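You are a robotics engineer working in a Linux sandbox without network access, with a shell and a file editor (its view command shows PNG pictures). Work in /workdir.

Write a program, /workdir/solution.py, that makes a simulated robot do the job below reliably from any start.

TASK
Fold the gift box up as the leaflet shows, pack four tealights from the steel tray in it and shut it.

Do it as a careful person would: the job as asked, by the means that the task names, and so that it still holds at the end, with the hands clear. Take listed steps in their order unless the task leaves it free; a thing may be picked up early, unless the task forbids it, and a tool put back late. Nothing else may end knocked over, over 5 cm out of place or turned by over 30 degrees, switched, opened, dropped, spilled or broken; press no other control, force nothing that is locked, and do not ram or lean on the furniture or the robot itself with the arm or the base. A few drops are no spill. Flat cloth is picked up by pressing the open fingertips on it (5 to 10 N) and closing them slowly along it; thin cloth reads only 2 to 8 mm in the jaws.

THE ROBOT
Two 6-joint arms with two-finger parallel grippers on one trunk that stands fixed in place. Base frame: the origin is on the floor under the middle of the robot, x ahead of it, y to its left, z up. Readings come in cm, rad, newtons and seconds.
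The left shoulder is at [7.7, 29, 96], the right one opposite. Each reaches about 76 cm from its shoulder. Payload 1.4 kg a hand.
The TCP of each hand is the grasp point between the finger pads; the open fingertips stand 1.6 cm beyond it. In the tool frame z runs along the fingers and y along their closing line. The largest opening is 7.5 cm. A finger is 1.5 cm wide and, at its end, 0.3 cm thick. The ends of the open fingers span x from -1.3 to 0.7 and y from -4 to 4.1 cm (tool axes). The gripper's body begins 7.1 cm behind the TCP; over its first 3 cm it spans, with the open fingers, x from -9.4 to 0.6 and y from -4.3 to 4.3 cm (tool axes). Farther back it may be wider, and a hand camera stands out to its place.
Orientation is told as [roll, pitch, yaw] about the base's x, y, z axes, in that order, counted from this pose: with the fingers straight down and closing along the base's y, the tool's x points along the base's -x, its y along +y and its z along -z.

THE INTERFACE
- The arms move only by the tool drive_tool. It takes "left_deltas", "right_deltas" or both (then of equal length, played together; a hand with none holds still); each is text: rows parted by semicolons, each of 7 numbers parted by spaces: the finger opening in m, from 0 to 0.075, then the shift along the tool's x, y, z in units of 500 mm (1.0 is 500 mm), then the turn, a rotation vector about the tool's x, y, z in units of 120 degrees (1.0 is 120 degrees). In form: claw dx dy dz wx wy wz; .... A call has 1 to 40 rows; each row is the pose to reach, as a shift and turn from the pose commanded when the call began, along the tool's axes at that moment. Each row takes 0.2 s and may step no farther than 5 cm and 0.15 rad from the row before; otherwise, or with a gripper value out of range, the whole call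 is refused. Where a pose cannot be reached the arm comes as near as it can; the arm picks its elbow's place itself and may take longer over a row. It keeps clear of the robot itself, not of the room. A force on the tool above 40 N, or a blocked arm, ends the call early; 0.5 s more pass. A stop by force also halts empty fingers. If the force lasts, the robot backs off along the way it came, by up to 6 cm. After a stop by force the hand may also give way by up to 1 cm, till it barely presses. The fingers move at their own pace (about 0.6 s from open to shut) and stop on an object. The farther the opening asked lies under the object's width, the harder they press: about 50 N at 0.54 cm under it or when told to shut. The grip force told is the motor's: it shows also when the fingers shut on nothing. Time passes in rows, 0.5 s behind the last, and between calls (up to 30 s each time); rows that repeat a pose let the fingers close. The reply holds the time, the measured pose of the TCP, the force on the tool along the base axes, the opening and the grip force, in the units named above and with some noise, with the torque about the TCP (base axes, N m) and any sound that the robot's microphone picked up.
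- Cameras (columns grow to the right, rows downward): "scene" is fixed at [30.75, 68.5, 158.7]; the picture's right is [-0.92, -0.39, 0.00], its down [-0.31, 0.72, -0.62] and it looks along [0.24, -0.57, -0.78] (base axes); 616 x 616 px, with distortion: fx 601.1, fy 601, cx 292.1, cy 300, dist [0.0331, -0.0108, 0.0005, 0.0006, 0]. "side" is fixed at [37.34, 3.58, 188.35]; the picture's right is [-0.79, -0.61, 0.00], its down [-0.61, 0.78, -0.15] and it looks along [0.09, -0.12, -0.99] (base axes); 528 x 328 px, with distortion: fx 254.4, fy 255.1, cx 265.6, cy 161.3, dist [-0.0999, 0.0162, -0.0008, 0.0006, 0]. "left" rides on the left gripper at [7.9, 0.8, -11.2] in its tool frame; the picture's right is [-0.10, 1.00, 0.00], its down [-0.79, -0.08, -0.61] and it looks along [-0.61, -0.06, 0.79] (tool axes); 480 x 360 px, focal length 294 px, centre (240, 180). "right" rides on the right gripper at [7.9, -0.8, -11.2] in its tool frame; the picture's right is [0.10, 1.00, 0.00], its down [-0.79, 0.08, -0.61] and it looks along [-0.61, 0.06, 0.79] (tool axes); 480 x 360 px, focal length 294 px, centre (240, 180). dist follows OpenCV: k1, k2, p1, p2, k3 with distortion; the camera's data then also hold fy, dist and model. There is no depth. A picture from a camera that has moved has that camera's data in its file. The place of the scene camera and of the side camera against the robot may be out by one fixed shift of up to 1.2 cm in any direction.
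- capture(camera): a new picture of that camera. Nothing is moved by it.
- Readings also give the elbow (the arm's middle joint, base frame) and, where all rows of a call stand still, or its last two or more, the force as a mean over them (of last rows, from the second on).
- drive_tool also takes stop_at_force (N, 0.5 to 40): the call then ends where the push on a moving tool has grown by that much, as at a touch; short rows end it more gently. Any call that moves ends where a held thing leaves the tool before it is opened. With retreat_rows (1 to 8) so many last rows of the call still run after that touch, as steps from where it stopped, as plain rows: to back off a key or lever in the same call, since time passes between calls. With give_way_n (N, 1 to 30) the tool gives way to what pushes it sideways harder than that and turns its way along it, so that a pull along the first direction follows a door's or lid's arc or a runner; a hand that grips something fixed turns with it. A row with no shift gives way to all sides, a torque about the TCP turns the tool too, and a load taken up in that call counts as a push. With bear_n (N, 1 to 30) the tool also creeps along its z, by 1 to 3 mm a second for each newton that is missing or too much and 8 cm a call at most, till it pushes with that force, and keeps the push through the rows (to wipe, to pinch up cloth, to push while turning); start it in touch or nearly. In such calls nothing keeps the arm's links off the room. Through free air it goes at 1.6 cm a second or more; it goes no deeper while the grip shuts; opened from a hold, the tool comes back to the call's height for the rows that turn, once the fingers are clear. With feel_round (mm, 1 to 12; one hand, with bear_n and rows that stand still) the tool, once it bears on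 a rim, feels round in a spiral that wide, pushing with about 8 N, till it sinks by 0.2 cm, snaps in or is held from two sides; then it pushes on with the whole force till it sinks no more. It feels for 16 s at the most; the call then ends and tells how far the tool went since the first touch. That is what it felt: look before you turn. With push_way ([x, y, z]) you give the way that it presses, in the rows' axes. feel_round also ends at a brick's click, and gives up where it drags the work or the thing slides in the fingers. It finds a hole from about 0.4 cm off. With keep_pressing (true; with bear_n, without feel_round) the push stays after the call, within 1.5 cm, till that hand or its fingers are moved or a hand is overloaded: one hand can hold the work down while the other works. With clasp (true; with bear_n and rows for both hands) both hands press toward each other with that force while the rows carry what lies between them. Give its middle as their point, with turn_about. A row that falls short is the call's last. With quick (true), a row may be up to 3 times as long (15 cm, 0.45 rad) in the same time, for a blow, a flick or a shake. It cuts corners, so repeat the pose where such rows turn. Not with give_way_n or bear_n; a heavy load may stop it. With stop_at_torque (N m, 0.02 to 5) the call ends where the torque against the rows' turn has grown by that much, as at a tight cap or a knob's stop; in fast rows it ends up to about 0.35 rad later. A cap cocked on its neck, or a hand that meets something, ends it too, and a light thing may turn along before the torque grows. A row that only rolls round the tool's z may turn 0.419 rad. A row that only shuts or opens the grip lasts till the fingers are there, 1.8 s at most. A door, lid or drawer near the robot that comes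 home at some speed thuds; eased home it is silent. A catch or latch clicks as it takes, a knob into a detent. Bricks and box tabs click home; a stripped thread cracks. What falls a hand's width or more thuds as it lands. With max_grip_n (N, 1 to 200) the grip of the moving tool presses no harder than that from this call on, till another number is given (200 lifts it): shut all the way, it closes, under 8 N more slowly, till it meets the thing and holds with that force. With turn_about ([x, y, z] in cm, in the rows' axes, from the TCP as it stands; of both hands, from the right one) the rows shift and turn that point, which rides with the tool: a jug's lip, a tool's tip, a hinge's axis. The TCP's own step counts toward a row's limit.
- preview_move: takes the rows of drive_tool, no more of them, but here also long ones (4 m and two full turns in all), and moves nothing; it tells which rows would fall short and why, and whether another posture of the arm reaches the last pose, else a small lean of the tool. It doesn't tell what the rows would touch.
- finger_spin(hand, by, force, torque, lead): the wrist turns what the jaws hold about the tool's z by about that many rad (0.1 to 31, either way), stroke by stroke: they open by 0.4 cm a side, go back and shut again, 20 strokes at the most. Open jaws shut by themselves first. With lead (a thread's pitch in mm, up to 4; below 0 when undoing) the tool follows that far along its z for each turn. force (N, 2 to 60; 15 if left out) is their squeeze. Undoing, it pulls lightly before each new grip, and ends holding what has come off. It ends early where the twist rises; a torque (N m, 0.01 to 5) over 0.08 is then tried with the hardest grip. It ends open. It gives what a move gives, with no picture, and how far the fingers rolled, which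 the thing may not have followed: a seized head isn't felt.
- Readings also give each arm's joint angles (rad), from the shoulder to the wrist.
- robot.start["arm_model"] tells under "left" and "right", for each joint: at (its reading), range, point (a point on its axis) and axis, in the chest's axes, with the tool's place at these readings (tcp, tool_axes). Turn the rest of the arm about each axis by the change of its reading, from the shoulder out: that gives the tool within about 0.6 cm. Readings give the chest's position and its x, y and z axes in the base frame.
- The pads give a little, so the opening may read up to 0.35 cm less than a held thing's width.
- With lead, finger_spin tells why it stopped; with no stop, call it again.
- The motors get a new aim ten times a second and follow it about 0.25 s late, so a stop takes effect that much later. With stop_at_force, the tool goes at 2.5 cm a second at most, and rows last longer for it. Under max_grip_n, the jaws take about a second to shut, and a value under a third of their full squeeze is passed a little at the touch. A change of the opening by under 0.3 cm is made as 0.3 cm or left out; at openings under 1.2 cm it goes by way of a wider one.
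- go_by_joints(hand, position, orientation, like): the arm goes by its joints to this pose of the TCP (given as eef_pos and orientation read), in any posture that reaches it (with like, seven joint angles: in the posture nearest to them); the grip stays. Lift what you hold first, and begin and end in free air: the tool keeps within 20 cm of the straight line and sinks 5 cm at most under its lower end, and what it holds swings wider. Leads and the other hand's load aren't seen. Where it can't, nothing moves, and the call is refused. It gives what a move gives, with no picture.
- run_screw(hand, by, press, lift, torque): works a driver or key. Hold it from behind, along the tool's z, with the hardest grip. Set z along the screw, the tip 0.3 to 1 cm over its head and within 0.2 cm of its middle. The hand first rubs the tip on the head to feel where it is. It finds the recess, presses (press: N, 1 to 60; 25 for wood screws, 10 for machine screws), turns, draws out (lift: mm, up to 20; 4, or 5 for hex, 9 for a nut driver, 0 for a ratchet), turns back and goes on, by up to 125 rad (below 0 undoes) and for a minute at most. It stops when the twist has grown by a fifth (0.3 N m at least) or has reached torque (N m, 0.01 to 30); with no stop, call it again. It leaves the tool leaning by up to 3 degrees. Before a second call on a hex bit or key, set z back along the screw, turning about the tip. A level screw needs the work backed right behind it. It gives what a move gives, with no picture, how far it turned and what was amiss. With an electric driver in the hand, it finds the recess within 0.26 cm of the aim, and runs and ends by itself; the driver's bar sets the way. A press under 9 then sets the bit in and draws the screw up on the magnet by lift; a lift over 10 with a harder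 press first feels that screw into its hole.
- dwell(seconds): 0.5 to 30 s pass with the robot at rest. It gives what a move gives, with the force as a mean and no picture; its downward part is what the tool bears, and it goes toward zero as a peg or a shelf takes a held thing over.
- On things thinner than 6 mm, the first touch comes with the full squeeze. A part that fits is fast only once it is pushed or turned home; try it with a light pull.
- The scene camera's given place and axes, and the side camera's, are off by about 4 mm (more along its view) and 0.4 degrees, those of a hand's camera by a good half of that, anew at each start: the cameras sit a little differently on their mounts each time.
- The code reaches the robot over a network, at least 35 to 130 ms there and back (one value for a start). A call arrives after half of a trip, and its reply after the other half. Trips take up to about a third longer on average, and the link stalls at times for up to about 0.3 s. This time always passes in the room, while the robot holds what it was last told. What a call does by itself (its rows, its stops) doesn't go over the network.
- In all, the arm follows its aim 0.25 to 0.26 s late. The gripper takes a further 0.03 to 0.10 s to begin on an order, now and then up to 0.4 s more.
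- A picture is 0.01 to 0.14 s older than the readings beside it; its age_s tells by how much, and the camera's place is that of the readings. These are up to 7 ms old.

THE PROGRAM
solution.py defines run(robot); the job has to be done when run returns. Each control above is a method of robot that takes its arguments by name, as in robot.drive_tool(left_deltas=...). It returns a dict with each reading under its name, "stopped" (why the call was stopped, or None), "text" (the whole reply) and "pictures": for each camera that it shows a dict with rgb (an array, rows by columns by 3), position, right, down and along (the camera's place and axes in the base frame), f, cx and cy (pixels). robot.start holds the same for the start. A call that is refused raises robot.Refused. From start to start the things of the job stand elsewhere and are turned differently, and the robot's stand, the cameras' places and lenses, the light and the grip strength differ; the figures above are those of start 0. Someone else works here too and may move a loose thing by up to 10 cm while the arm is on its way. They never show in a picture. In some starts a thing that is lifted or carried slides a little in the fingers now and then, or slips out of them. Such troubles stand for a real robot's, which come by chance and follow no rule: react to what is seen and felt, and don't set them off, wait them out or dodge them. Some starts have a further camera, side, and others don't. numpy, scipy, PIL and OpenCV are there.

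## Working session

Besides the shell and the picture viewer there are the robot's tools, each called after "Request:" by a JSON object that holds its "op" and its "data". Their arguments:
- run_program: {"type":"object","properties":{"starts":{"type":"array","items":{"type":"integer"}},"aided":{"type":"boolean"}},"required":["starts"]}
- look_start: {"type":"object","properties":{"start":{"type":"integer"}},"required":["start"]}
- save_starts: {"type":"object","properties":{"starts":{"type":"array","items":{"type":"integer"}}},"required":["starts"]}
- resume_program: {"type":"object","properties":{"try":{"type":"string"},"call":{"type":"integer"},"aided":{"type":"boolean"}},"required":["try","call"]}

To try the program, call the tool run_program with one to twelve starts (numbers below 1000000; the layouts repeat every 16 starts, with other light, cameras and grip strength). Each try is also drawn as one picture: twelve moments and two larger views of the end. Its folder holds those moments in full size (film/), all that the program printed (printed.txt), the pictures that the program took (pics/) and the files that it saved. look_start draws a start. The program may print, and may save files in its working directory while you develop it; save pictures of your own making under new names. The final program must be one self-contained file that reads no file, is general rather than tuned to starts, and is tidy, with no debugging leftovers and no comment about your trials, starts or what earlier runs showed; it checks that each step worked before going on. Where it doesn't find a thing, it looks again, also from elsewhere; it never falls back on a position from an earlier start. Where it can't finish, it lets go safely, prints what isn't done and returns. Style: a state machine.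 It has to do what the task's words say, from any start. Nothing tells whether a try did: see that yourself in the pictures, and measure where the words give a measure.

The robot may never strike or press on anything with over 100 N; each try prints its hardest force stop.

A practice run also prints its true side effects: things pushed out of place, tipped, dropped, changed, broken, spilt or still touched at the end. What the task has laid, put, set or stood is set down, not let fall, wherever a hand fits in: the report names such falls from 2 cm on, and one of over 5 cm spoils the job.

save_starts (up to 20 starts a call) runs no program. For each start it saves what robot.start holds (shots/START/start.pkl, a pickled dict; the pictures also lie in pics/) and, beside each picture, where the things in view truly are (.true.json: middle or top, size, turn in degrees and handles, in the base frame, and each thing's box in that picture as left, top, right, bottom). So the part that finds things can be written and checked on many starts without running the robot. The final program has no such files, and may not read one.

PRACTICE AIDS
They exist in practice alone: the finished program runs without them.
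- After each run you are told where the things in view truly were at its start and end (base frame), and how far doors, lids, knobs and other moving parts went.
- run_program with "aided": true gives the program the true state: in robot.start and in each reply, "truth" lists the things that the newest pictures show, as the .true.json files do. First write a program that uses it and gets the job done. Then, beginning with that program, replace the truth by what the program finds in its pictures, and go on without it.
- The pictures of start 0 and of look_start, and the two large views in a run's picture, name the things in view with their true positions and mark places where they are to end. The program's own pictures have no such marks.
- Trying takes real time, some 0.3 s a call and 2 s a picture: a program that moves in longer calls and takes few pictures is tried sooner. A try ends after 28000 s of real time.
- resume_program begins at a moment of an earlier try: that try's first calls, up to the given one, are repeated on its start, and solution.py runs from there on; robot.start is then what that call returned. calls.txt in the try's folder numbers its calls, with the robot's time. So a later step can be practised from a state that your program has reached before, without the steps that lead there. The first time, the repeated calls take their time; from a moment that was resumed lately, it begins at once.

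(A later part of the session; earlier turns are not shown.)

View /workdir/v/m.png

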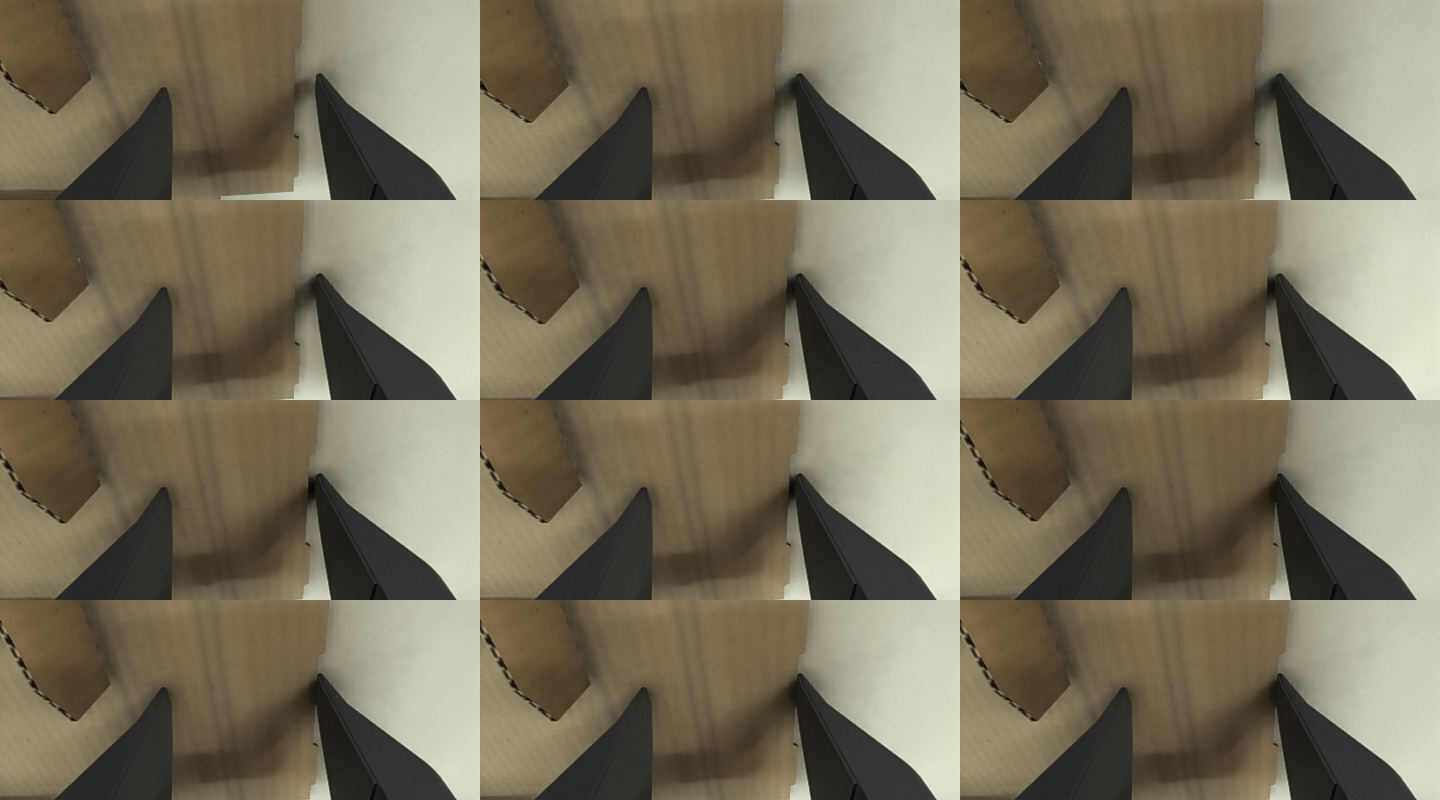

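```bash
cd /workdir && wc -l src/*.py && cat solution.py && grep -n "def " src/f_folding.py
```

```text
   174 src/a_geometry.py
   123 src/b_box.py
   258 src/c_pictures.py
   321 src/d_belief.py
   325 src/e_arms.py
   500 src/f_folding.py
   261 src/g_packing.py
   333 src/h_job.py
  2295 total
import sys; sys.path.insert(0,'/workdir')
import dev; from dev import *
def run(robot):
    job,name=dev.restore('/workdir/runs/109_start46/cp/222_raise_front_wall.pkl',robot); spy=job.robot
    self=job; hand=job.front_hand; arm=job.arms[hand]; ims=[]
    cut=Section(arm,'front'); self.approach(hand,cut.stop((-6,11)).tip,7.5); self.look(hand)
    def st(tag):
        n=spy.now(); print('  ',tag,'out',cut.where(OUTER),'in',cut.where(INNER),'lean %.1f'%cut.lean,'F',np.array(spy.last[hand+'_force']),'| %.1f %.1f %.1f'%(n['front'],n['rim'],n['inner']),spy.box())
    def at_end(fold,force,off=0.0,speed=1.0,lean=3):
        point=on_panels([fold],[WALL+RIM+INNER_WALL+off],-CARD/2)
        return cut.stop(point,lean+0.7*fold,OUTER,7.5,force,speed)
    self.move(hand,raised(at_end(0,(0,0),1.2),2.5,2)); self.settle(hand)
    for f,off in [((0,-5),1.2),((0,-12),1.2),((2,-12),1.2),((2,-12),.6),((2,-12),0),((3,-12),0),((4,-12),0),((5,-12),0),((6,-12),0),((7,-12),0),((8,-12),0),((9,-12),0)]:
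        self.move(hand,at_end(0,f,off)); st((f,off)); ims.append(self.view(hand).rgb[60:260,:,::-1])
    cv2.imwrite('/workdir/v/m.png',np.vstack([np.hstack(ims[i:i+3]) for i in range(0,12,3)]))
8:def side_of(name):
13:def raised(stop, height, speed=2.5):
17:def backed_off(stop, distance, speed=2.5):
21:def clearance(spheres, others):
29:    def __init__(self, robot):
36:    def look(self, hand, *viewpoints):
54:    def box_is_at(self, place, tolerance):
58:    def rise(self, hand):
66:    def park(self, hand):
73:    def approach(self, hand, tip, gap=None):
86:    def let_go(self, hand):
95:    def nick(self, cut, length, angle):
101:        def level(opening, z=-0.3, press=15, speed=0.5):
105:        def tilted(tilt, less):
120:    def release(self, cut):
129:    def scoop(self, cut, length, angle, end, seconds):
134:        def forked(fold, off=0.0, press=None, speed=0.3):
140:        def gripped(fold, gap=0.0, speed=0.6):
160:    def flatten(self, cut, length, angle, seconds):
176:    def fold_up(self, cut, length, enough, end=140, seconds=4):
209:    def wall_section(self, arm, hinge):
212:    def right_wall(self, hand, hinge):
217:        def stop(x, z, speed=2.5):
231:    def keep_place(self, tolerance):
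249:    def carry(self, goal):
255:        def cost(cut):
282:    def hold_floor(self, hand, busy):
307:    def bear_down(self, hand):
312:    def hold_front(self, hand, outward=0.0):
326:    def ear_stop(self, arm, hinge, fold, off=0.0):
342:    def over_end(self, hand, hinge):
347:    def fold_ear(self, hand, hinge, enough):
351:        def stop(fold, off=0.0):
381:    def front_angles(self):
385:    def expect_front(self, *pairs):
390:    def lift_front(self, hand, push):
397:        def at_end(fold, force, off=0.0, speed=1.0):
411:    def sweep_stop(self, cut, front, roll):
416:    def sweep_front(self, hand):
422:        def under(x, z, force=(0, 0), speed=1.0):
437:    def tuck_front(self, hand):
445:        def astride(front, roll, off=0.2, push=2.0):
452:        def at_foot(z, gap, force, lean=0, x=-0.1):
482:    def press_front_home(self, hand):
489:        def over(height, press=0, speed=1.5):
```

```bash
cd /workdir && cat src/e_arms.py
```

```text
# ---------------------------------------------------------------- moving the arms

STIFFNESS = np.array([80, 80, 80, 12, 10, 10.0])  # of the joints, N m per rad
DEAD_BAND = np.array([0.007, 0.024, 0.0165, 0.021, 0.021, 0.015])  # from their friction, rad
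SAG = np.array([0, 0.0045, 0.002, 0, 0, 0])  # under the arm's weight, rad
WRIST, CAMERA = np.array([(-4.4, 0, -18.3), (7.9, 0, -12.8)])  # seen from the fingertips
NEAR_LIMIT, RIGHT_LIMIT = 25, -36  # for the wrist: the chest is in the way, and maybe a shelf
CHEST = 21, 100  # the camera has to be farther out than this x, or above this z


class Stop:
    """A place on a hand's way: the tip's pose, the opening, and the force to push with
    at a point that lies `aside` along the fingers' closing line."""

    def __init__(self, tip, gap=None, force=(0, 0, 0), speed=2.5, aside=0.0):
        self.tip, self.gap, self.speed = tip, gap, speed
        self.force = np.r_[force, np.cross(aside * tip[:3, 1], force)]


class Arm:
    """Turns ways of the true fingertips into commands that allow for the joints' offsets,
    friction and softness."""

    def __init__(self, hand, chain, belief, reply):
        self.hand, self.chain, self.belief = hand, chain, belief
        self.read(reply)
        self.gap = self.opening
        self.start_from(self.joints)

    def start_from(self, q):
        self.command, self.aim, self.astray = self.chain.tip(q), q, False
        self.lead, self.force, self.extra = np.zeros((3, 6))

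    def recount(self, going_on=False):
        """After a move that was cut short, the robot counts from about where the hand stands."""
        if not going_on:
            self.start_from(self.joints)
            self.gap = self.gap if self.squeeze > 3 else self.opening
        self.command, self.astray = self.chain.tip(self.joints), True

    def read(self, reply):
        self.joints = np.array(reply[self.hand + "_joint angles"])[JOINTS]
        self.opening = reply[self.hand + "_finger_gap"]
        self.squeeze = reply[self.hand + "_grip_force"]

    @property
    def tip(self):
        return self.belief.true_tip(self.hand, self.joints)

    @property
    def aimed_tip(self):
        return self.belief.true_tip(self.hand, self.aim)

    def solve(self, tip, near=None):
        """The joint readings at which the true fingertips stand at a pose."""
        offsets, tip = self.belief.offsets(self.hand), shift(*-self.belief.arm_shift(self.hand)) @ tip
        low, high = self.chain.limits.T + [np.maximum(offsets, 0) + 0.06, np.minimum(offsets, 0) - 0.06]
        # Pressing with an upright hand takes some spare travel of the wrist, unless it points back.
        backward = -tip[:3, 2] @ rz(self.bearing(tip[:3, 3]))[:, 0]
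        low[2] = 0.7 + offsets[2]
        high[3] = min(1.46, np.interp(backward, (0.2, 0.45), (1.42, 1.51)) + offsets[3])
        start = self.chain.guess(tip) if near is None else near + offsets
        return self.chain.solve(tip, start, low, high) - offsets

    def posture(self, tip):
        """The joint readings for a pose, and how far short of it they fall."""
        q = self.solve(tip)
        distance, angle = apart(tip, self.belief.true_tip(self.hand, q))
        return q, distance + 10 * angle

    def bearing(self, point):
        return azimuth(point - self.chain.points[0])

    def radius(self, point):
        return np.linalg.norm((point - self.chain.points[0])[:2])

    def awkwardness(self, *tips):
        total = 0
        for tip in tips:
            q, shortfall = self.posture(tip)
            total += (shortfall + 0.3 * abs(q[5]) + 0.004 * (self.radius(tip[:3, 3]) - 36) ** 2
                      + np.maximum(0, (NEAR_LIMIT, RIGHT_LIMIT) - apply(tip, WRIST)[:2]).sum())
        return total

    def reaching(self, point, lean, offset=shift(), back=0):
        """A pose at a point, with the camera toward the shoulder as far as it and the wrist have room,
        also when the hand is drawn `back` by so much."""
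        def tip(turn, more):
            return pose(attitude(bearing - turn, lean + more), point) @ offset

        def cost(way):
            wrist, (x, _, z) = apply(tip(*way), (WRIST, CAMERA - (0, 0, back)))
            return (max(0, RIGHT_LIMIT - wrist[1]) + max(0, min(CHEST[0] - x, CHEST[1] - z))
                    + 0.002 * way[0] + 0.05 * way[1])

        bearing = self.bearing(point)
        return tip(*min(product(range(0, 91, 10), (0, 4, 8, 12)), key=cost))

    def viewpoint(self, point, distance):
        """A pose from which the hand's camera sees a point well clear of the fingers."""
        return self.reaching(point, np.clip(3 * (self.radius(point) - 42), 0, 35),
                             shift(distance * sin(23) - 7.9, 0, 12.8 - distance * cos(23)))

    def steps(self, stops):
        """Joint aims, openings and forces, one for each row."""
        tip, q, gap, force, steps = self.aimed_tip, self.aim, self.gap, self.force, []
        for stop in stops:
            end_gap = gap if stop.gap is None else stop.gap
            distance, angle = apart(tip, stop.tip)
            count = int(np.ceil(max(distance / stop.speed, angle / min(0.13, 0.1 * stop.speed),
                                    abs(end_gap - gap) / 2.5,
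                                    np.linalg.norm(stop.force[:3] - force[:3]) / 4, 0.1) - 0.05))
            for i in range(1, count + 1):
                share = i / count
                q = self.solve(between(tip, stop.tip, share), q)
                steps.append((q, gap + share * (end_gap - gap), force + share * (stop.force - force)))
            tip, gap, force = stop.tip, end_gap, stop.force
        return steps

    def command_for(self, q, lead, force):
        torque = self.chain.jacobian(q).T @ (force + self.extra) / 100
        low, high = self.chain.limits.T + [[0.005], [-0.005]]
        return self.chain.tip(np.clip(q + lead - SAG + torque / STIFFNESS, low, high))

    def commands(self, steps):
        """Lead each joint by its dead band in the way that it has to go."""
        rows, lack = [], (self.aim - self.joints) * (not self.force.any())
        for q, gap, force in steps:
            rate = np.clip((q - self.aim + lack) / 0.003, -1, 1)
            self.lead = rate * DEAD_BAND + (1 - np.abs(rate)) * self.lead * 0.7
            lack = 0.6 * lack
            self.aim, self.gap, self.force = q, gap, force
            rows.append((self.command_for(q, self.lead, force), gap))
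        return rows

    def text_for(self, rows):
        """The rows (tip pose, opening) as drive_tool takes them."""
        origin, lines = TIP @ inverse(self.command), []
        for self.command, gap in rows:
            delta = origin @ self.command @ inverse(TIP)
            numbers = np.r_[np.clip(gap, 0, 7.5) / 100, delta[:3, 3] / 50,
                            rotation_vector(delta[:3, :3]) / np.radians(120)]
            lines.append(" ".join(f"{n:.6f}" for n in numbers))
        return "; ".join(lines)

    def insist(self, limit):
        """Push harder from now on, by what would take up the tip's lag."""
        jacobian = self.chain.jacobian(self.joints)[:3]
        softness = jacobian / STIFFNESS @ jacobian.T / 100
        extra = self.extra[:3] + 0.5 * np.linalg.solve(softness, (self.aimed_tip - self.tip)[:3, 3])
        self.extra[:3] = extra * limit / max(limit, np.linalg.norm(extra))

    def correction(self):
        """A row that takes up what the joints still lack of their aims."""
        lack = self.aim - self.joints
        onward = np.sign(lack) * np.maximum(np.sign(lack) * self.lead + np.abs(lack), DEAD_BAND)
        self.lead = np.where(np.abs(lack) > 0.003, np.clip(onward, -2 * DEAD_BAND, 2 * DEAD_BAND),
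                             0.5 * self.lead)
        return [(self.command_for(self.aim, self.lead, self.force), self.gap)]


class Stopped(Failed):
    """A move that the robot cut short."""


class Body:
    """The robot: both arms and the cameras."""

    def __init__(self, robot):
        self.robot = robot
        start = robot.start
        chest = pose(np.array(start["chest axes"]).T, start["chest position"])
        chains = {hand: Chain(start["arm_model"][hand], chest) for hand in HANDS}
        self.belief = Belief(chains)
        self.arms = {hand: Arm(hand, chains[hand], self.belief, start) for hand in HANDS}
        self.fixed_cameras = [name for name in start["pictures"] if name not in HANDS]
        self.clicks = 0

    def call(self, control, **arguments):
        reply = getattr(self.robot, control)(**arguments)
        self.clicks += sum(sounds.count("click") for sounds in re.findall(r"heard: (.*)", reply["text"]))
        if "left_joint angles" in reply:
            for arm in self.arms.values():
                arm.read(reply)
        return reply

    def view(self, name):
        picture = self.call("capture", camera=name)["pictures"][name]
        return View(name, picture, {hand: arm.joints for hand, arm in self.arms.items()},
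                    {hand: arm.opening for hand, arm in self.arms.items()})

    def wait(self, seconds):
        self.call("dwell", seconds=seconds)

    def play(self, rows, through=True, **options):
        """Send rows (tip pose, opening) for one hand or both, split where they step too far."""
        length = max(len(r) for r in rows.values())
        rows = {hand: r + r[-1:] * (length - len(r)) for hand, r in rows.items()}
        last = {hand: self.arms[hand].command for hand in rows}
        fine = {hand: [] for hand in rows}
        to_tcp = inverse(TIP)
        for i in range(length):
            spans = [apart(last[hand] @ to_tcp, rows[hand][i][0] @ to_tcp) for hand in rows]
            parts = int(max(max(d / 4.7, a / 0.147) for d, a in spans)) + 1
            for hand in rows:
                tip, gap = rows[hand][i]
                fine[hand] += [(between(last[hand], tip, (k + 1) / parts), gap) for k in range(parts)]
                last[hand] = tip
        count = len(next(iter(fine.values())))
        for done in range(0, count, 40):
            reply = self.call("drive_tool", **options, **{
                hand + "_deltas": self.arms[hand].text_for(fine[hand][done:done + 40]) for hand in fine})
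            stop = reply["stopped"] or ""
            shortfalls = [float(cm) + 10 * float(rad) for cm, rad in
                          re.findall(r"short by ([\d.]+) cm and ([\d.]+) rad", reply["text"])]
            if not stop and not shortfalls:
                continue
            if through and "held thing left" in stop:
                rest = min(done + int(re.search(r"row (\d+)", stop)[1]), count - 1)
            else:
                rest = count if stop or max(shortfalls) > 3 else done + 40
            for hand in HANDS if stop else fine:
                self.arms[hand].recount(going_on=hand in fine and rest < count)
            if rest < count:
                return self.play({hand: fine[hand][rest:] for hand in fine}, through, **options)
            if stop or max(shortfalls) > 3:
                raise Stopped(stop or "out of reach")

    def move(self, hand, *stops, **options):
        self.move_both({hand: stops}, **options)

    def move_both(self, ways, **options):
        self.play({hand: self.arms[hand].commands(self.arms[hand].steps(stops))
                   for hand, stops in ways.items()}, **options)

    def trace(self, hand, *ways, limit=4):
        """Go along one list of stops after the other, pushing harder where the hand lags."""
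        arm = self.arms[hand]
        for stops in ways:
            self.move(hand, *stops)
            arm.insist(limit)
        arm.extra = np.zeros(6)

    def grip(self, hand, gap, force=200):
        """Move the fingers alone, and wait until they are there."""
        arm = self.arms[hand]
        arm.gap = gap
        self.play({hand: [(arm.command, gap)]}, max_grip_n=force)

    def settle(self, hand, tolerance=0.25, tries=2):
        """Bring a hand that is in free air to where it was sent."""
        arm = self.arms[hand]
        for _ in range(tries):
            if apart(arm.tip, arm.aimed_tip)[0] < tolerance:
                break
            self.play({hand: arm.correction()})

    def swing(self, hand, tip):
        """Go by the joints; this also makes the robot's own aim known again."""
        arm = self.arms[hand]
        q = arm.solve(tip)
        tcp = arm.chain.tip(q) @ inverse(TIP)
        angles = Rotation.from_matrix(tcp[:3, :3] @ FINGERS_DOWN).as_euler("xyz")
        reply = self.call("go_by_joints", hand=hand, position=tcp[:3, 3].tolist(),
                          orientation=angles.tolist(), like=np.insert(q, 2, 0).tolist())
        if reply["stopped"]:
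            for arm in self.arms.values():
                arm.recount()
            raise Stopped(reply["stopped"])
        arm.start_from(q)


OUTER, MIDDLE, INNER = -1, 0, 1  # of the two fingers, across a crease


class Section:
    """A hand that works in the upright plane across a crease, its fingers closing in that plane:
    x runs inward from the crease, z up from the table."""

    def __init__(self, arm, hinge, along=0.0, samples=((0, 0), (0, -35)), aside=0.0):
        """`samples` are pairs of x and lean that the hand will have to reach. It stands `aside`
        toward its camera, to keep the fingers' sloping sides off a wall."""
        self.arm, self.hinge, self.along, self.aside = arm, hinge, along, aside
        costs = {}
        for self.yaw in (90, -90):
            costs[self.yaw] = arm.awkwardness(*[self.stop((x, 1), lean).tip for x, lean in samples])
        self.yaw = min(costs, key=costs.get)
        self.awkwardness = costs[self.yaw]

    @property
    def frame(self):
        panel = PANELS[self.hinge]
        inward = np.cross(panel.axis, [0, 0, 1])
        origin = panel.pivot * [1, 1, 0] + np.abs(panel.axis) * self.along
        return self.arm.belief.box @ pose(rz(azimuth(inward)), origin)

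    @property
    def sense(self):
        return -np.sign(self.yaw)

    @property
    def lean(self):
        return np.degrees(np.arcsin(self.sense * self.arm.tip[2, 1]))

    def stop(self, point, lean=0.0, finger=MIDDLE, gap=0.0, force=(0, 0), speed=2.5,
             opening=None, share=1.0):
        """One finger at a point, the hand leaning outward. `opening` is asked for instead of
        `gap` to squeeze; with a `share` under 1 the other finger bears part of the force."""
        x, z = np.asarray(point) - finger * gap / 2 * np.array([cos(lean), sin(lean)])
        frame = self.frame
        tip = frame @ pose(ry(-lean) @ attitude(self.yaw), (x, self.aside * self.sense, z))
        return Stop(tip, gap if opening is None else opening, frame[:3, :3] @ [force[0], 0, force[1]],
                    speed, finger * self.sense * share * gap / 2)

    def lookout(self, side):
        """A viewpoint clear of a standing wall that leans to one side of the crease, as far as is easy."""
        stops = {lean: self.stop((3.3 * side, 8.5), -side * lean, gap=7.5 * (side == INNER)) for lean in (0, 12, 24)}
        return stops[min(stops, key=lambda lean: self.arm.awkwardness(stops[lean].tip) - 0.05 * lean)]

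    def where(self, finger):
        """Where a finger has got to."""
        tip = inverse(self.frame) @ self.arm.tip
        return apply(tip, (0, finger * self.sense * self.arm.opening / 2, 0))[[0, 2]]
```

```bash
cd /workdir && cat src/f_folding.py
```

```text
# ---------------------------------------------------------------- deeds of the hands

PRESS = 19  # with which the inner finger holds the card down


def side_of(name):
    """Of a hinge, along the box's x; of a hand, along the robot's y."""
    return 1 if name.endswith(("+", "left")) else -1


def raised(stop, height, speed=2.5):
    return Stop(shift(z=height) @ stop.tip, stop.gap, speed=speed)


def backed_off(stop, distance, speed=2.5):
    return Stop(stop.tip @ shift(z=-distance), stop.gap, speed=speed)


def clearance(spheres, others):
    distances = np.linalg.norm(spheres[0][:, None] - others[0], axis=2)
    return (distances - spheres[1][:, None] - others[1]).min()


class Hands(Body):
    """What the hands can do to the card, the tray and the tealights."""

    def __init__(self, robot):
        super().__init__(robot)
        self.parked, self.holding = set(), set()
        self.work_place = self.tray = self.tray_home = self.taken_from = None

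    # -- getting about

    def look(self, hand, *viewpoints):
        """Bring the belief up to date with the hand's camera, from where it is and from further
        viewpoints: card that is seen edge on leaves much in doubt. Returns the last picture."""
        if self.arms[hand].astray:
            with suppress(self.robot.Refused):
                self.swing(hand, self.arms[hand].aimed_tip)
        self.belief.loosen(1.5, *HINGES)
        self.belief.expect_shift(0.3, 0.7)
        views = [self.view(hand)]
        for stop in viewpoints:
            self.move(hand, stop)
            views.append(self.view(hand))
        if not self.belief.see(*views):
            raise Lost("the box is not where it was")
        if self.work_place is not None and not self.box_is_at(self.work_place, 6):
            raise Failed("the box has left its place")
        return views[-1]

    def box_is_at(self, place, tolerance):
        distance, angle = apart(self.belief.box, place)
        return distance < tolerance and np.degrees(angle) < 3 * tolerance

    def rise(self, hand):
        arm = self.arms[hand]
        tops = [apply(m, PANELS[name].corners)[:, 2].max() for name, m in self.belief.poses().items()]
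        lack = max(self.belief.table + 11, max(tops) + 4) - arm.aimed_tip[2, 3]
        self.holding.discard(hand)
        if lack > 1:
            self.move(hand, Stop(arm.aimed_tip), Stop(shift(z=lack) @ arm.aimed_tip))

    def park(self, hand):
        if hand not in self.parked:
            self.rise(hand)
            aside = 42 if hand == "left" else -35
            self.swing(hand, pose(attitude(0), (30, aside, self.belief.table + 24)))
            self.parked.add(hand)

    def approach(self, hand, tip, gap=None):
        """Bring a hand over its work; the other one makes way, unless it holds the box."""
        for other in set(HANDS) - {hand} - self.holding:
            self.park(other)
        self.rise(hand)
        self.parked.discard(hand)
        here = self.arms[hand].aimed_tip
        if self.holding and abs(here[0, 3] - tip[0, 3]) > 7:  # round the other hand
            self.swing(hand, self.arms[hand].reaching((here + tip)[:3, 3] / 2 + (0, 8 * side_of(hand), 2), 0))
        self.swing(hand, tip)
        if gap is not None:
            self.move(hand, Stop(tip, gap), max_grip_n=200)

    def let_go(self, hand):
        arm = self.arms[hand]
        if hand not in self.parked:
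            arm.extra, arm.gap = np.zeros(6), arm.opening
            self.move(hand, Stop(arm.tip, min(7.5, arm.opening + 2), speed=1))
            self.rise(hand)

    # -- raising a panel with one hand

    def nick(self, cut, length, angle):
        """Start a crease in a panel that lies nearly flat. With one finger in the crease and one on the
        table, the hand closes until the panel is a strut between them; then it tilts and takes it along."""
        arm, lifted = cut.arm, min(1, max(0, angle) / 6)
        first, last = 3.15 - length - 0.5 * lifted, 0.22 - length / 2

        def level(opening, z=-0.3, press=15, speed=0.5):
            middle = np.interp(opening, (length, length + 1.2), (last, first))
            return cut.stop((middle - 3.75, z), 3.5, OUTER, 7.5, (0, -press), speed, opening, 0)

        def tilted(tilt, less):
            return cut.stop(foot, -tilt, INNER, gap, (0, -PRESS), 0.5, gap - less)

        self.move(arm.hand, level(7.5, 1 + 1.7 * lifted, 0, 2))
        self.settle(arm.hand, 0.2)
        with suppress(Stopped):  # the edge may snap off the finger with a jolt
            self.move(arm.hand, level(7.5, press=0, speed=0.8), *map(level, np.linspace(7.5, length, 12)),
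                      level(length), max_grip_n=35)
            foot, gap = cut.where(INNER), arm.opening
            most = next((tilt for tilt in range(44, 30, -2) if arm.posture(tilted(tilt, 0).tip)[1] < 0.1), 30)
            self.move(arm.hand, tilted(-2, 0.35), tilted(4, 0.35), tilted(12, 0.7), tilted(most, 0.7))
            if arm.squeeze > 3:
                self.wait(3)
        self.release(cut)

    def release(self, cut):
        """Open, so that the panel springs back, and draw the hand out."""
        arm, foot, lean = cut.arm, cut.where(INNER), cut.lean
        arm.gap = arm.opening
        free = cut.stop(foot + (0, 0.6), max(lean, -15), INNER, 7, speed=1)
        self.move(arm.hand, cut.stop(foot, lean, INNER, arm.gap, (0, -6), 1),
                  cut.stop(foot, lean, INNER, 7, (0, -4), 0.6), free, backed_off(free, 5),
                  cut.lookout(INNER), max_grip_n=200)

    def scoop(self, cut, length, angle, end, seconds):
        """The outer finger takes a raised edge, the inner one climbs the panel's face as they
        close, until the panel stands between them. The hand then turns it on to `end`."""
        arm, depth = cut.arm, length * sin(angle)

        def forked(fold, off=0.0, press=None, speed=0.3):
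            gap = min(length * cos(fold) + 0.3, (depth * cos(fold) + CARD) / sin(fold)) + 1.6 * off
            press = np.interp(fold, (25, 60), (16, 5)) if press is None else press
            return cut.stop(on_panels([fold], [length]) - (off, depth), 0, OUTER, min(gap, 7.5), (0, -press),
                            speed, min(gap, 7.5) - 0.3 * (fold > angle), 0)

        def gripped(fold, gap=0.0, speed=0.6):
            return cut.stop(on_panels([fold], [length - depth], 0), 90 - fold, gap=gap, force=(0, -3), speed=speed)

        self.move(arm.hand, raised(forked(angle, 1.1, 0), depth + 1, 2))
        self.settle(arm.hand)
        folds = [fold for fold in (13, 16, 20, 24, 28, 33, 40, 50, 62, 75) if fold > angle + 1]
        self.move(arm.hand, raised(forked(angle, 1.1, 0), -0.4, 0.8), forked(angle, 1.1, 8, 1),
                  forked(angle, 0.2, 8), forked(angle), *[forked(fold) for fold in folds if fold < 40], max_grip_n=45)
        if arm.squeeze > 3 or angle > 25:
            self.move(arm.hand, *[forked(fold) for fold in folds if fold >= 40], gripped(90, speed=0.3))
            end = next((fold for fold in range(end, 105, -5) if arm.posture(gripped(fold + 3).tip)[1] < 0.1), 105)
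            way = np.linspace(90, end, 4)
            with suppress(Stopped):  # the ears may bar the last of the way
                self.move(arm.hand, *[gripped(fold) for fold in way])
            self.wait(seconds)
            self.move(arm.hand, *[gripped(fold, speed=1) for fold in way[-2::-1]])
        arm.gap = arm.opening
        free = Stop(arm.tip, 7, speed=1)
        self.move(arm.hand, raised(free, 0.3, 1), raised(free, 6), cut.lookout(INNER), max_grip_n=200)

    def flatten(self, cut, length, angle, seconds):
        """Lay a standing panel over on the card, so that it springs back to about upright."""
        hand, inside = cut.arm.hand, min(4.8, 6.6 - length * cos(angle))
        self.move(hand, cut.stop((inside, length * sin(angle) + 1.3), 0, INNER, 7.5, speed=2))
        self.settle(hand)
        self.move(hand, cut.stop((inside, -0.4), 0, INNER, 7.5, speed=0.8),
                  cut.stop((inside, -0.4), 0, INNER, 7.5, (0, -10), 1, share=0.5))
        foot = cut.where(INNER)
        start = foot[0] + length * cos(angle - 5)
        stops = [cut.stop(foot, -tilt, INNER, gap, (push, -PRESS - push / 4), 0.6) for tilt, gap, push in zip(
            (5, 19, 32, 34, 34), np.linspace(start, 1.5, 5), (0, 0, 2, 6, 8))]
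        with suppress(Stopped):
            self.move(hand, cut.stop(foot, 0, INNER, 7.5, (0, -PRESS), 1), *stops, max_grip_n=25)
        self.wait(seconds)
        self.release(cut)

    def fold_up(self, cut, length, enough, end=140, seconds=4):
        """Fold a panel, round after round, until it stays at `enough`.
        Card springs back, so it is turned as far as `end` and held there for some `seconds`."""
        hand, hinge, belief, flattened, scooped = cut.arm.hand, cut.hinge, self.belief, 0, False
        ears = [name for name in HINGES if PANELS[name].parent == hinge]
        for attempt in range(8):
            if self.keep_place(2.2) or not attempt:
                self.approach(hand, cut.stop((2, 14)).tip, 7.5)
                self.look(hand)
                self.move(hand, cut.lookout(INNER))
                self.look(hand, cut.lookout(OUTER))
            angle = belief.angles[hinge]
            if angle >= enough or flattened >= 2 and angle > enough - 8:
                return
            if angle < (25 if scooped else 14):
                belief.expect_fold(hinge, angle + 14, angle)
                self.nick(cut, length, angle)
                scooped = False
            elif angle < 54:
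                belief.expect_fold(hinge, 0.5 * end, angle)
                self.scoop(cut, length, angle, end, seconds)
                scooped = True
            else:
                belief.expect_fold(hinge, 89, angle)
                for ear in ears:  # they meet the floor and are bent back
                    belief.expect_angle(ear, belief.angles[ear] - 16, 12)
                self.flatten(cut, length, angle, 15 if ears else 4)
                flattened += 1
            self.look(hand, cut.lookout(OUTER))
            if belief.angles[hinge] >= enough:
                return
        raise Failed(f"the {hinge} does not stay up")

    def wall_section(self, arm, hinge):
        return Section(arm, hinge, -5.5, [(2, 0)])

    def right_wall(self, hand, hinge):
        """Push a side wall that has sagged outward back past the upright."""
        cut = self.wall_section(self.arms[hand], hinge)
        edge = -WALL * cos(min(90, self.belief.angles[hinge]))

        def stop(x, z, speed=2.5):
            return cut.stop((x, z), 0, OUTER, 4, speed=speed)

        self.approach(hand, stop(edge - 1.5, 11).tip, 4)
        self.belief.expect_angle(hinge, 85, 6)
        self.belief.expect_shift(0.6, 2)
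        self.move(hand, stop(edge - 1.5, 7), stop(edge - 1.5, 3.2), stop(edge - 0.5, 3.2))
        self.trace(hand, [stop(-0.2, 3.2, 1)], [stop(0.5, 3.2, 1)])
        self.wait(5)
        self.move(hand, stop(-1.7, 3.2, 1), stop(-1.7, 10))
        self.look(hand, cut.stop((-4, 10)))

    # -- moving and holding the box

    def keep_place(self, tolerance):
        """Bring the box back to where it is worked on, if it has strayed. Returns whether it had."""
        place = self.work_place
        if place is None:
            return False
        # Nearer, the chest is in the way; farther, the arms hardly reach.
        within = min(place[0, 3] - 1, 39) < self.belief.box[0, 3] < max(place[0, 3] + 1, 41)
        if within and self.box_is_at(place, tolerance):
            return False
        self.work_place = None
        try:
            self.carry(place)
        finally:
            self.work_place = place
        if not self.box_is_at(place, 3):
            raise Failed("the box has not come to its place")
        return True

    def carry(self, goal):
        """Take the box by a standing side wall and slide it to a place."""
        belief = self.belief
        for holder in list(self.holding):
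            self.let_go(holder)

        def cost(cut):
            there = goal @ inverse(belief.box) @ cut.stop((0, 1.8)).tip
            return cut.awkwardness + cut.arm.awkwardness(there) + 0.05 * abs(cut.along - 2)

        cut = min((Section(arm, hinge, along, [(0, 0)]) for arm in self.arms.values()
                   for hinge in ("side+", "side-") if belief.angles[hinge] > 50
                   for along in (-4, 0, 4)), key=cost)
        hand, arm = cut.arm.hand, cut.arm
        self.approach(hand, cut.stop((0, 10)).tip, 4)
        self.look(hand)
        fold = belief.angles[cut.hinge]
        grasp = cut.stop(on_panels([fold], [1.7], 0), gap=4 + 4 * abs(cos(fold)), speed=1.5)
        self.move(hand, raised(grasp, 7), raised(grasp, 4), grasp)
        self.settle(hand)
        self.grip(hand, 0, 40)
        if arm.opening > 0.8:
            raise Failed("the side wall is not between the fingers")
        held, end = inverse(arm.tip) @ belief.box, Stop(goal @ inverse(belief.box) @ grasp.tip, 0)
        try:
            self.move(hand, raised(Stop(grasp.tip), 0.3), raised(end, 0.3, 1.5), end, through=False)
            self.settle(hand)
        finally:
            belief.expect_box(arm.tip @ held, 1.0, 4)
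            belief.loosen(3, cut.hinge)
        self.move(hand, Stop(end.tip, grasp.gap), Stop(end.tip), raised(Stop(end.tip), 9))
        self.look(hand)

    def hold_floor(self, hand, busy):
        """Stand shut fingers on the floor, leaning away from the other hand's `busy` poses."""
        arm, belief = self.arms[hand], self.belief
        other = next(a for a in self.arms.values() if a is not arm)
        taken = [np.concatenate(part) for part in zip(
            *[belief.arm_spheres(other.hand, other.posture(tip)[0]) for tip in busy])]
        card = np.vstack([apply(m, PANELS[name].samples) for name, m in belief.poses().items()])
        card = card[card[:, 2] > belief.table + 1]
        choices = []
        for x, roll, toward, lean in product((-3, 0, 3), (-90, -45, 0, 45, 90), range(-60, 61, 30), (20, 35)):
            point = apply(belief.box, (x, 6, 0.2))
            tip = pose(attitude(arm.bearing(point) + roll, lean, toward - roll), point)
            q, shortfall = arm.posture(tip)
            centres, radii = belief.arm_spheres(hand, q)
            room = min(clearance((centres[1:], radii[1:]), (card, 0)),
                       (centres[3:, 2] - radii[3:]).min() - belief.table)
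            choices.append((min(clearance((centres, radii), taken), 4) + 2 * min(room, 1.5)
                            - 5 * shortfall - 0.02 * lean - 0.005 * abs(roll), inverse(belief.box) @ tip))
        grasp = max(choices, key=lambda choice: choice[0])[1]
        self.approach(hand, shift(z=11) @ belief.box @ grasp, 0)
        self.look(hand)
        tip = belief.box @ grasp
        self.move(hand, Stop(shift(z=8) @ tip), Stop(shift(z=2) @ tip), Stop(tip, speed=1))
        self.holding.add(hand)

    def bear_down(self, hand):
        """Press where the hand stands, unless it does; any stop takes the press away."""
        if not self.arms[hand].force.any():
            self.move(hand, Stop(self.arms[hand].aimed_tip, force=(0, 0, -22)))

    def hold_front(self, hand, outward=0.0):
        """Take the rolled front wall between the fingers, by so much farther out than its middle."""
        cut = Section(self.arms[hand], "front", outward * self.belief.box[0, 0])
        self.approach(hand, Section(self.arms[hand], "front").stop((0.33, 10)).tip, 4)
        self.look(hand)
        self.move(hand, cut.stop((0.33, 8), gap=4), cut.stop((0.33, 1.5), gap=4))
        self.settle(hand)
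        grasp = cut.stop((0.33, 1.5))
        self.move(hand, grasp, grasp, cut.stop((0.33, 1.5), force=(0, -5)), max_grip_n=30)
        self.belief.expect_shift(0.3, 1.5)
        self.holding.add(hand)

    # -- the ears

    def ear_stop(self, arm, hinge, fold, off=0.0):
        """A fingertip low on an ear's outer face, where the side wall bears the push best."""
        belief, side, end = self.belief, side_of(hinge), -1 if "front" in hinge else 1
        ear = panel_poses(belief.box, {**belief.angles, hinge: fold})[hinge]
        length = np.ptp(PANELS[hinge].corners[:, 1])
        point = apply(ear, (side * (HALF_WIDTH + 1), end * (EAR_CREASE + 0.7 * length), -off))
        point[2] = belief.table + 1.2
        outward, away, bearing = azimuth(-ear[:3, 2]), azimuth(end * belief.box[:3, 1]), arm.bearing(point)
        wanted = wrap(away - bearing) + (wrap(outward - away) if fold > 90 else 0)
        yaw = bearing + np.clip(wanted, -108, 108)
        lean = np.interp(fold, (110, 135), (0, 22)) * sin(min(90, 1.5 * abs(bearing + wanted - yaw)))
        finger = np.sign(side * belief.box[:3, 0] @ attitude(away)[:, 1])
        tip = pose(attitude(yaw, lean, outward + 180 - yaw), point) @ shift(-0.7, -2 * finger)
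        lowest = apply(tip, list(product((-1.3, 0.7), (-2.3, 2.3), (0,))))[:, 2].min()
        return raised(Stop(tip, 4), max(0, belief.table + 0.7 - lowest), 1.5)  # clear of the floor's slots

    def over_end(self, hand, hinge):
        """A viewpoint that shows one end of the box from aslant."""
        point = apply(self.belief.box, (0, -9 if "front" in hinge else 9, 2))
        return Stop(self.arms[hand].viewpoint(point, 27), speed=4)

    def fold_ear(self, hand, hinge, enough):
        """Sweep an ear inward, far past its place, until it stays at `enough`."""
        arm, belief = self.arms[hand], self.belief

        def stop(fold, off=0.0):
            return self.ear_stop(arm, hinge, fold, off)

        self.approach(hand, raised(stop(belief.angles[hinge], 1.5), 10).tip, 4)
        belief.expect_fold(hinge, belief.angles[hinge], -30)
        self.look(hand)
        for end in (155, 162, 166):
            angle = belief.angles[hinge]
            if angle >= enough:
                return
            belief.expect_fold(hinge, 85, angle)
            belief.loosen(6, PANELS[hinge].parent)
            self.move(hand, raised(stop(angle, 1.5), 8), raised(stop(angle, 1.5), 5), stop(angle, 1.5))
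            self.settle(hand)
            folds = [fold for fold in (15, 40, 65, 90, 112, 134, end) if fold > angle + 5]
            self.trace(hand, *[[stop(fold - 10), stop(fold)] for fold in folds], [stop(end)])
            self.wait(8)
            self.move(hand, stop(end - 20), stop(115), stop(95), raised(stop(95), 9))
            self.look(hand, self.over_end(hand, hinge))
        if belief.angles[hinge] < enough:
            raise Failed(f"the {hinge} does not stay in")

    # -- the double front wall

    # Pairs of the front wall's angle and the roll over its rim, as the three creases share them
    # when the inner wall is pushed from below and from above.
    SWEEP_WAY = ((15, 4), (35, 7), (55, 10), (72, 12), (86, 14), (90, 20), (90, 30), (90, 45), (88, 62), (86, 80),
                 (85, 100))
    TUCK_WAY = ((62, 28), (74, 38), (78, 55), (79, 75), (81, 95), (83, 113), (85, 130))

    def front_angles(self):
        angles = self.belief.angles
        return angles["front"], angles["rim"] + angles["inner"]

    def expect_front(self, *pairs):
        self.belief.guesses = [{"front": front, "rim": 0.5 * roll, "inner": 0.5 * roll} for front, roll in pairs]
        self.belief.loosen(5, "front ear+", "front ear-", "side+", "side-")
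        self.belief.expect_shift(0.4, 1.5)

    def lift_front(self, hand, push):
        """Press a fingertip against the inner wall's end and take it up along, so that it stays off the table.
        A harder `push` slips less but kinks the rim, and the crease that is bent first stays the softer one."""
        cut = Section(self.arms[hand], "front")
        self.approach(hand, cut.stop((-6, 11)).tip, 7.5)
        self.look(hand)

        def at_end(fold, force, off=0.0, speed=1.0):
            point = on_panels([fold], [WALL + RIM + INNER_WALL + off], -CARD / 2)
            return cut.stop(point, 3 + 0.7 * fold, OUTER, 7.5, force, speed)

        self.expect_front((8, 0), (0, 0), (20, 5))
        self.move(hand, raised(at_end(0, (0, 0), 1.2), 2.5, 2))
        self.settle(hand)
        self.move(hand, at_end(0, (0, -5), 1.2), at_end(0, (1, -5), speed=0.6), *[at_end(0, (push, -12))] * 2,
                  *[at_end(0, (push, -2))] * 3, at_end(16, (push, -1.5)), *[at_end(26, (push, -1))] * 2,
                  at_end(36, (5.5, 0)))
        self.wait(2)
        self.move(hand, at_end(22, (3, 0)), at_end(22, (0, 0), 2), raised(at_end(22, (0, 0), 2), 6))
        self.look(hand, cut.stop((-12, 9)))

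    def sweep_stop(self, cut, front, roll):
        lean = np.interp(front + roll, (150, 200), (55, 30))
        push = np.interp(front + roll, (84, 100, 110, 160), (1.5, 4, 7.5, 5)) * heading(front + 0.7 * roll + 90)
        return cut.stop(on_inner_wall(front, roll, np.interp(front + roll, (84, 104), (3.4, 2.7))), lean, OUTER, 7.5, push, 1.5)

    def sweep_front(self, hand):
        """Slide a finger under the inner wall's end and sweep the whole front up and over."""
        cut = Section(self.arms[hand], "front")
        self.approach(hand, cut.stop((-6, 11)).tip, 7.5)
        self.look(hand)

        def under(x, z, force=(0, 0), speed=1.0):
            return cut.stop((x, z), 55, OUTER, 7.5, force, speed)

        front = self.front_angles()[0]
        self.expect_front((55, 45), (55, 15), (front, 0), (25, 25), (70, 60), (55, 85))
        self.move(hand, under(-12.5, 5, speed=3), under(-11.5, 1.2, speed=1.5))
        self.settle(hand)
        self.move(hand, under(-11.5, 0.25, (0, -4)))
        self.trace(hand, [under(-9.5, 0.25, (2, -4))], [under(-8.4, 0.25, (2, -4))], limit=3)
        self.trace(hand, *[[self.sweep_stop(cut, *pair)] for pair in self.SWEEP_WAY], limit=5)
        self.wait(3)
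        self.move(hand, cut.stop(on_inner_wall(78, 70, 2.8), 45, OUTER, 7.5, speed=1.5),
                  cut.stop(on_inner_wall(55, 45, 3.5, 2), 45, OUTER, 7.5), cut.stop((-8, 13), gap=7.5))
        self.look(hand, cut.stop((0, 13)))

    def tuck_front(self, hand):
        """Roll the inner wall down with one finger while the other backs the front wall,
        then squeeze the two walls together at their feet, so that the tabs take."""
        cut = Section(self.arms[hand], "front")
        self.approach(hand, cut.stop((-5, 14)).tip, 5)
        self.look(hand)
        start, self.clicks = self.front_angles(), 0

        def astride(front, roll, off=0.2, push=2.0):
            lean = np.interp(roll, (55, 80, 97, 113, 130), (50, 40, 30, 20, 12))
            point, outward = on_inner_wall(front, roll, 3.6, off), heading(front - 90)
            gap = ((point - [0, CARD / 2]) @ outward - CARD / 2) / (outward @ [cos(lean), sin(lean)])
            gap = np.clip(gap, 4.5 if roll < 95 else 3.3, 7.5)
            return cut.stop(point, lean, INNER, gap, push * heading(min(front + roll + 100, 265)), 1 if push else 2)

        def at_foot(z, gap, force, lean=0, x=-0.1):
            return cut.stop((x, z), lean, OUTER, gap, force, 1)

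        self.expect_front((90, 180), (53, 86), (70, 60), (50, 50), (70, 115), start)
        if start[1] > 95:  # it has sprung back, and the inner wall has to clear the ears before it goes down
            self.move(hand, cut.stop((-7, 8), 40, OUTER, 7.5), *[
                cut.stop(on_panels([fold], [3], off), 40, OUTER, 7.5, speed=1.5)
                for fold, off in ((start[0], 2), (start[0], 0), (max(start[0], 72), 0), (90, 0))])
        else:
            self.move(hand, astride(*start, 3, 0), astride(*start, 1, 0))
        self.settle(hand)
        self.trace(hand, *[[astride(*pair)] for pair in self.TUCK_WAY if pair[1] > min(start[1] + 5, 110)],
                   *[[at_foot(z, 3.3, (0, -2), 5, -0.3)] for z in (1.8, 0.9, 0.3, 0.2)], limit=6.5)
        for gap in (2.4, 1.8, 1.3):
            self.move(hand, *[at_foot(0.9, gap, (1, 0))] * 2)
        # In a firm grip the inner wall cannot sink into the slots, so the pads slide down it in a light one.
        for grip in (7.5, 12, 7.5, 16):
            self.move(hand, at_foot(0.9, 1.4, (0, 0)), *[at_foot(1.5, 1.4, (0, 0))] * 2)
            self.settle(hand, 0.6, 1)
            self.grip(hand, 0, grip)
            with suppress(Stopped):  # the fingers may slip down to the table with a jolt
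                self.move(hand, at_foot(1.2, 0, (0, -10)), *[at_foot(0.3, 0, (0, -20))] * 4)
            self.move(hand, *[at_foot(0.3, 0, (0, -3))] * 2, max_grip_n=200)
            if self.clicks >= 2:
                break
        self.move(hand, cut.stop((0.4, 1), gap=3, speed=1.5), cut.stop((0.4, 11), gap=3))
        if self.clicks >= 2:
            self.expect_front((90, 180))
        self.look(hand, cut.stop((-7, 12)))

    def press_front_home(self, hand):
        """Press on top of the rolled wall, harder and harder, until both tabs have clicked."""
        arm, box = self.arms[hand], self.belief.box
        point = apply(box, (0, -8.2, 5.2))
        yaw = min((azimuth(sign * box[:3, 1]) for sign in (1, -1)),
                  key=lambda yaw: abs(wrap(yaw - arm.bearing(point))))

        def over(height, press=0, speed=1.5):
            return Stop(pose(attitude(yaw), point + (0, 0, height)) @ shift(0.3), 0, (0, 0, -press), speed)

        self.approach(hand, over(7).tip, 0)
        self.expect_front((90, 180), (60, 110))
        self.move(hand, over(1))
        self.settle(hand)
        for press in (6, 12, 16, 20, 24):
            if self.clicks < 2:
                self.move(hand, over(0, press))
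        self.move(hand, over(0), over(6))
        self.look(hand, Section(arm, "front").stop((-7, 12)))
```

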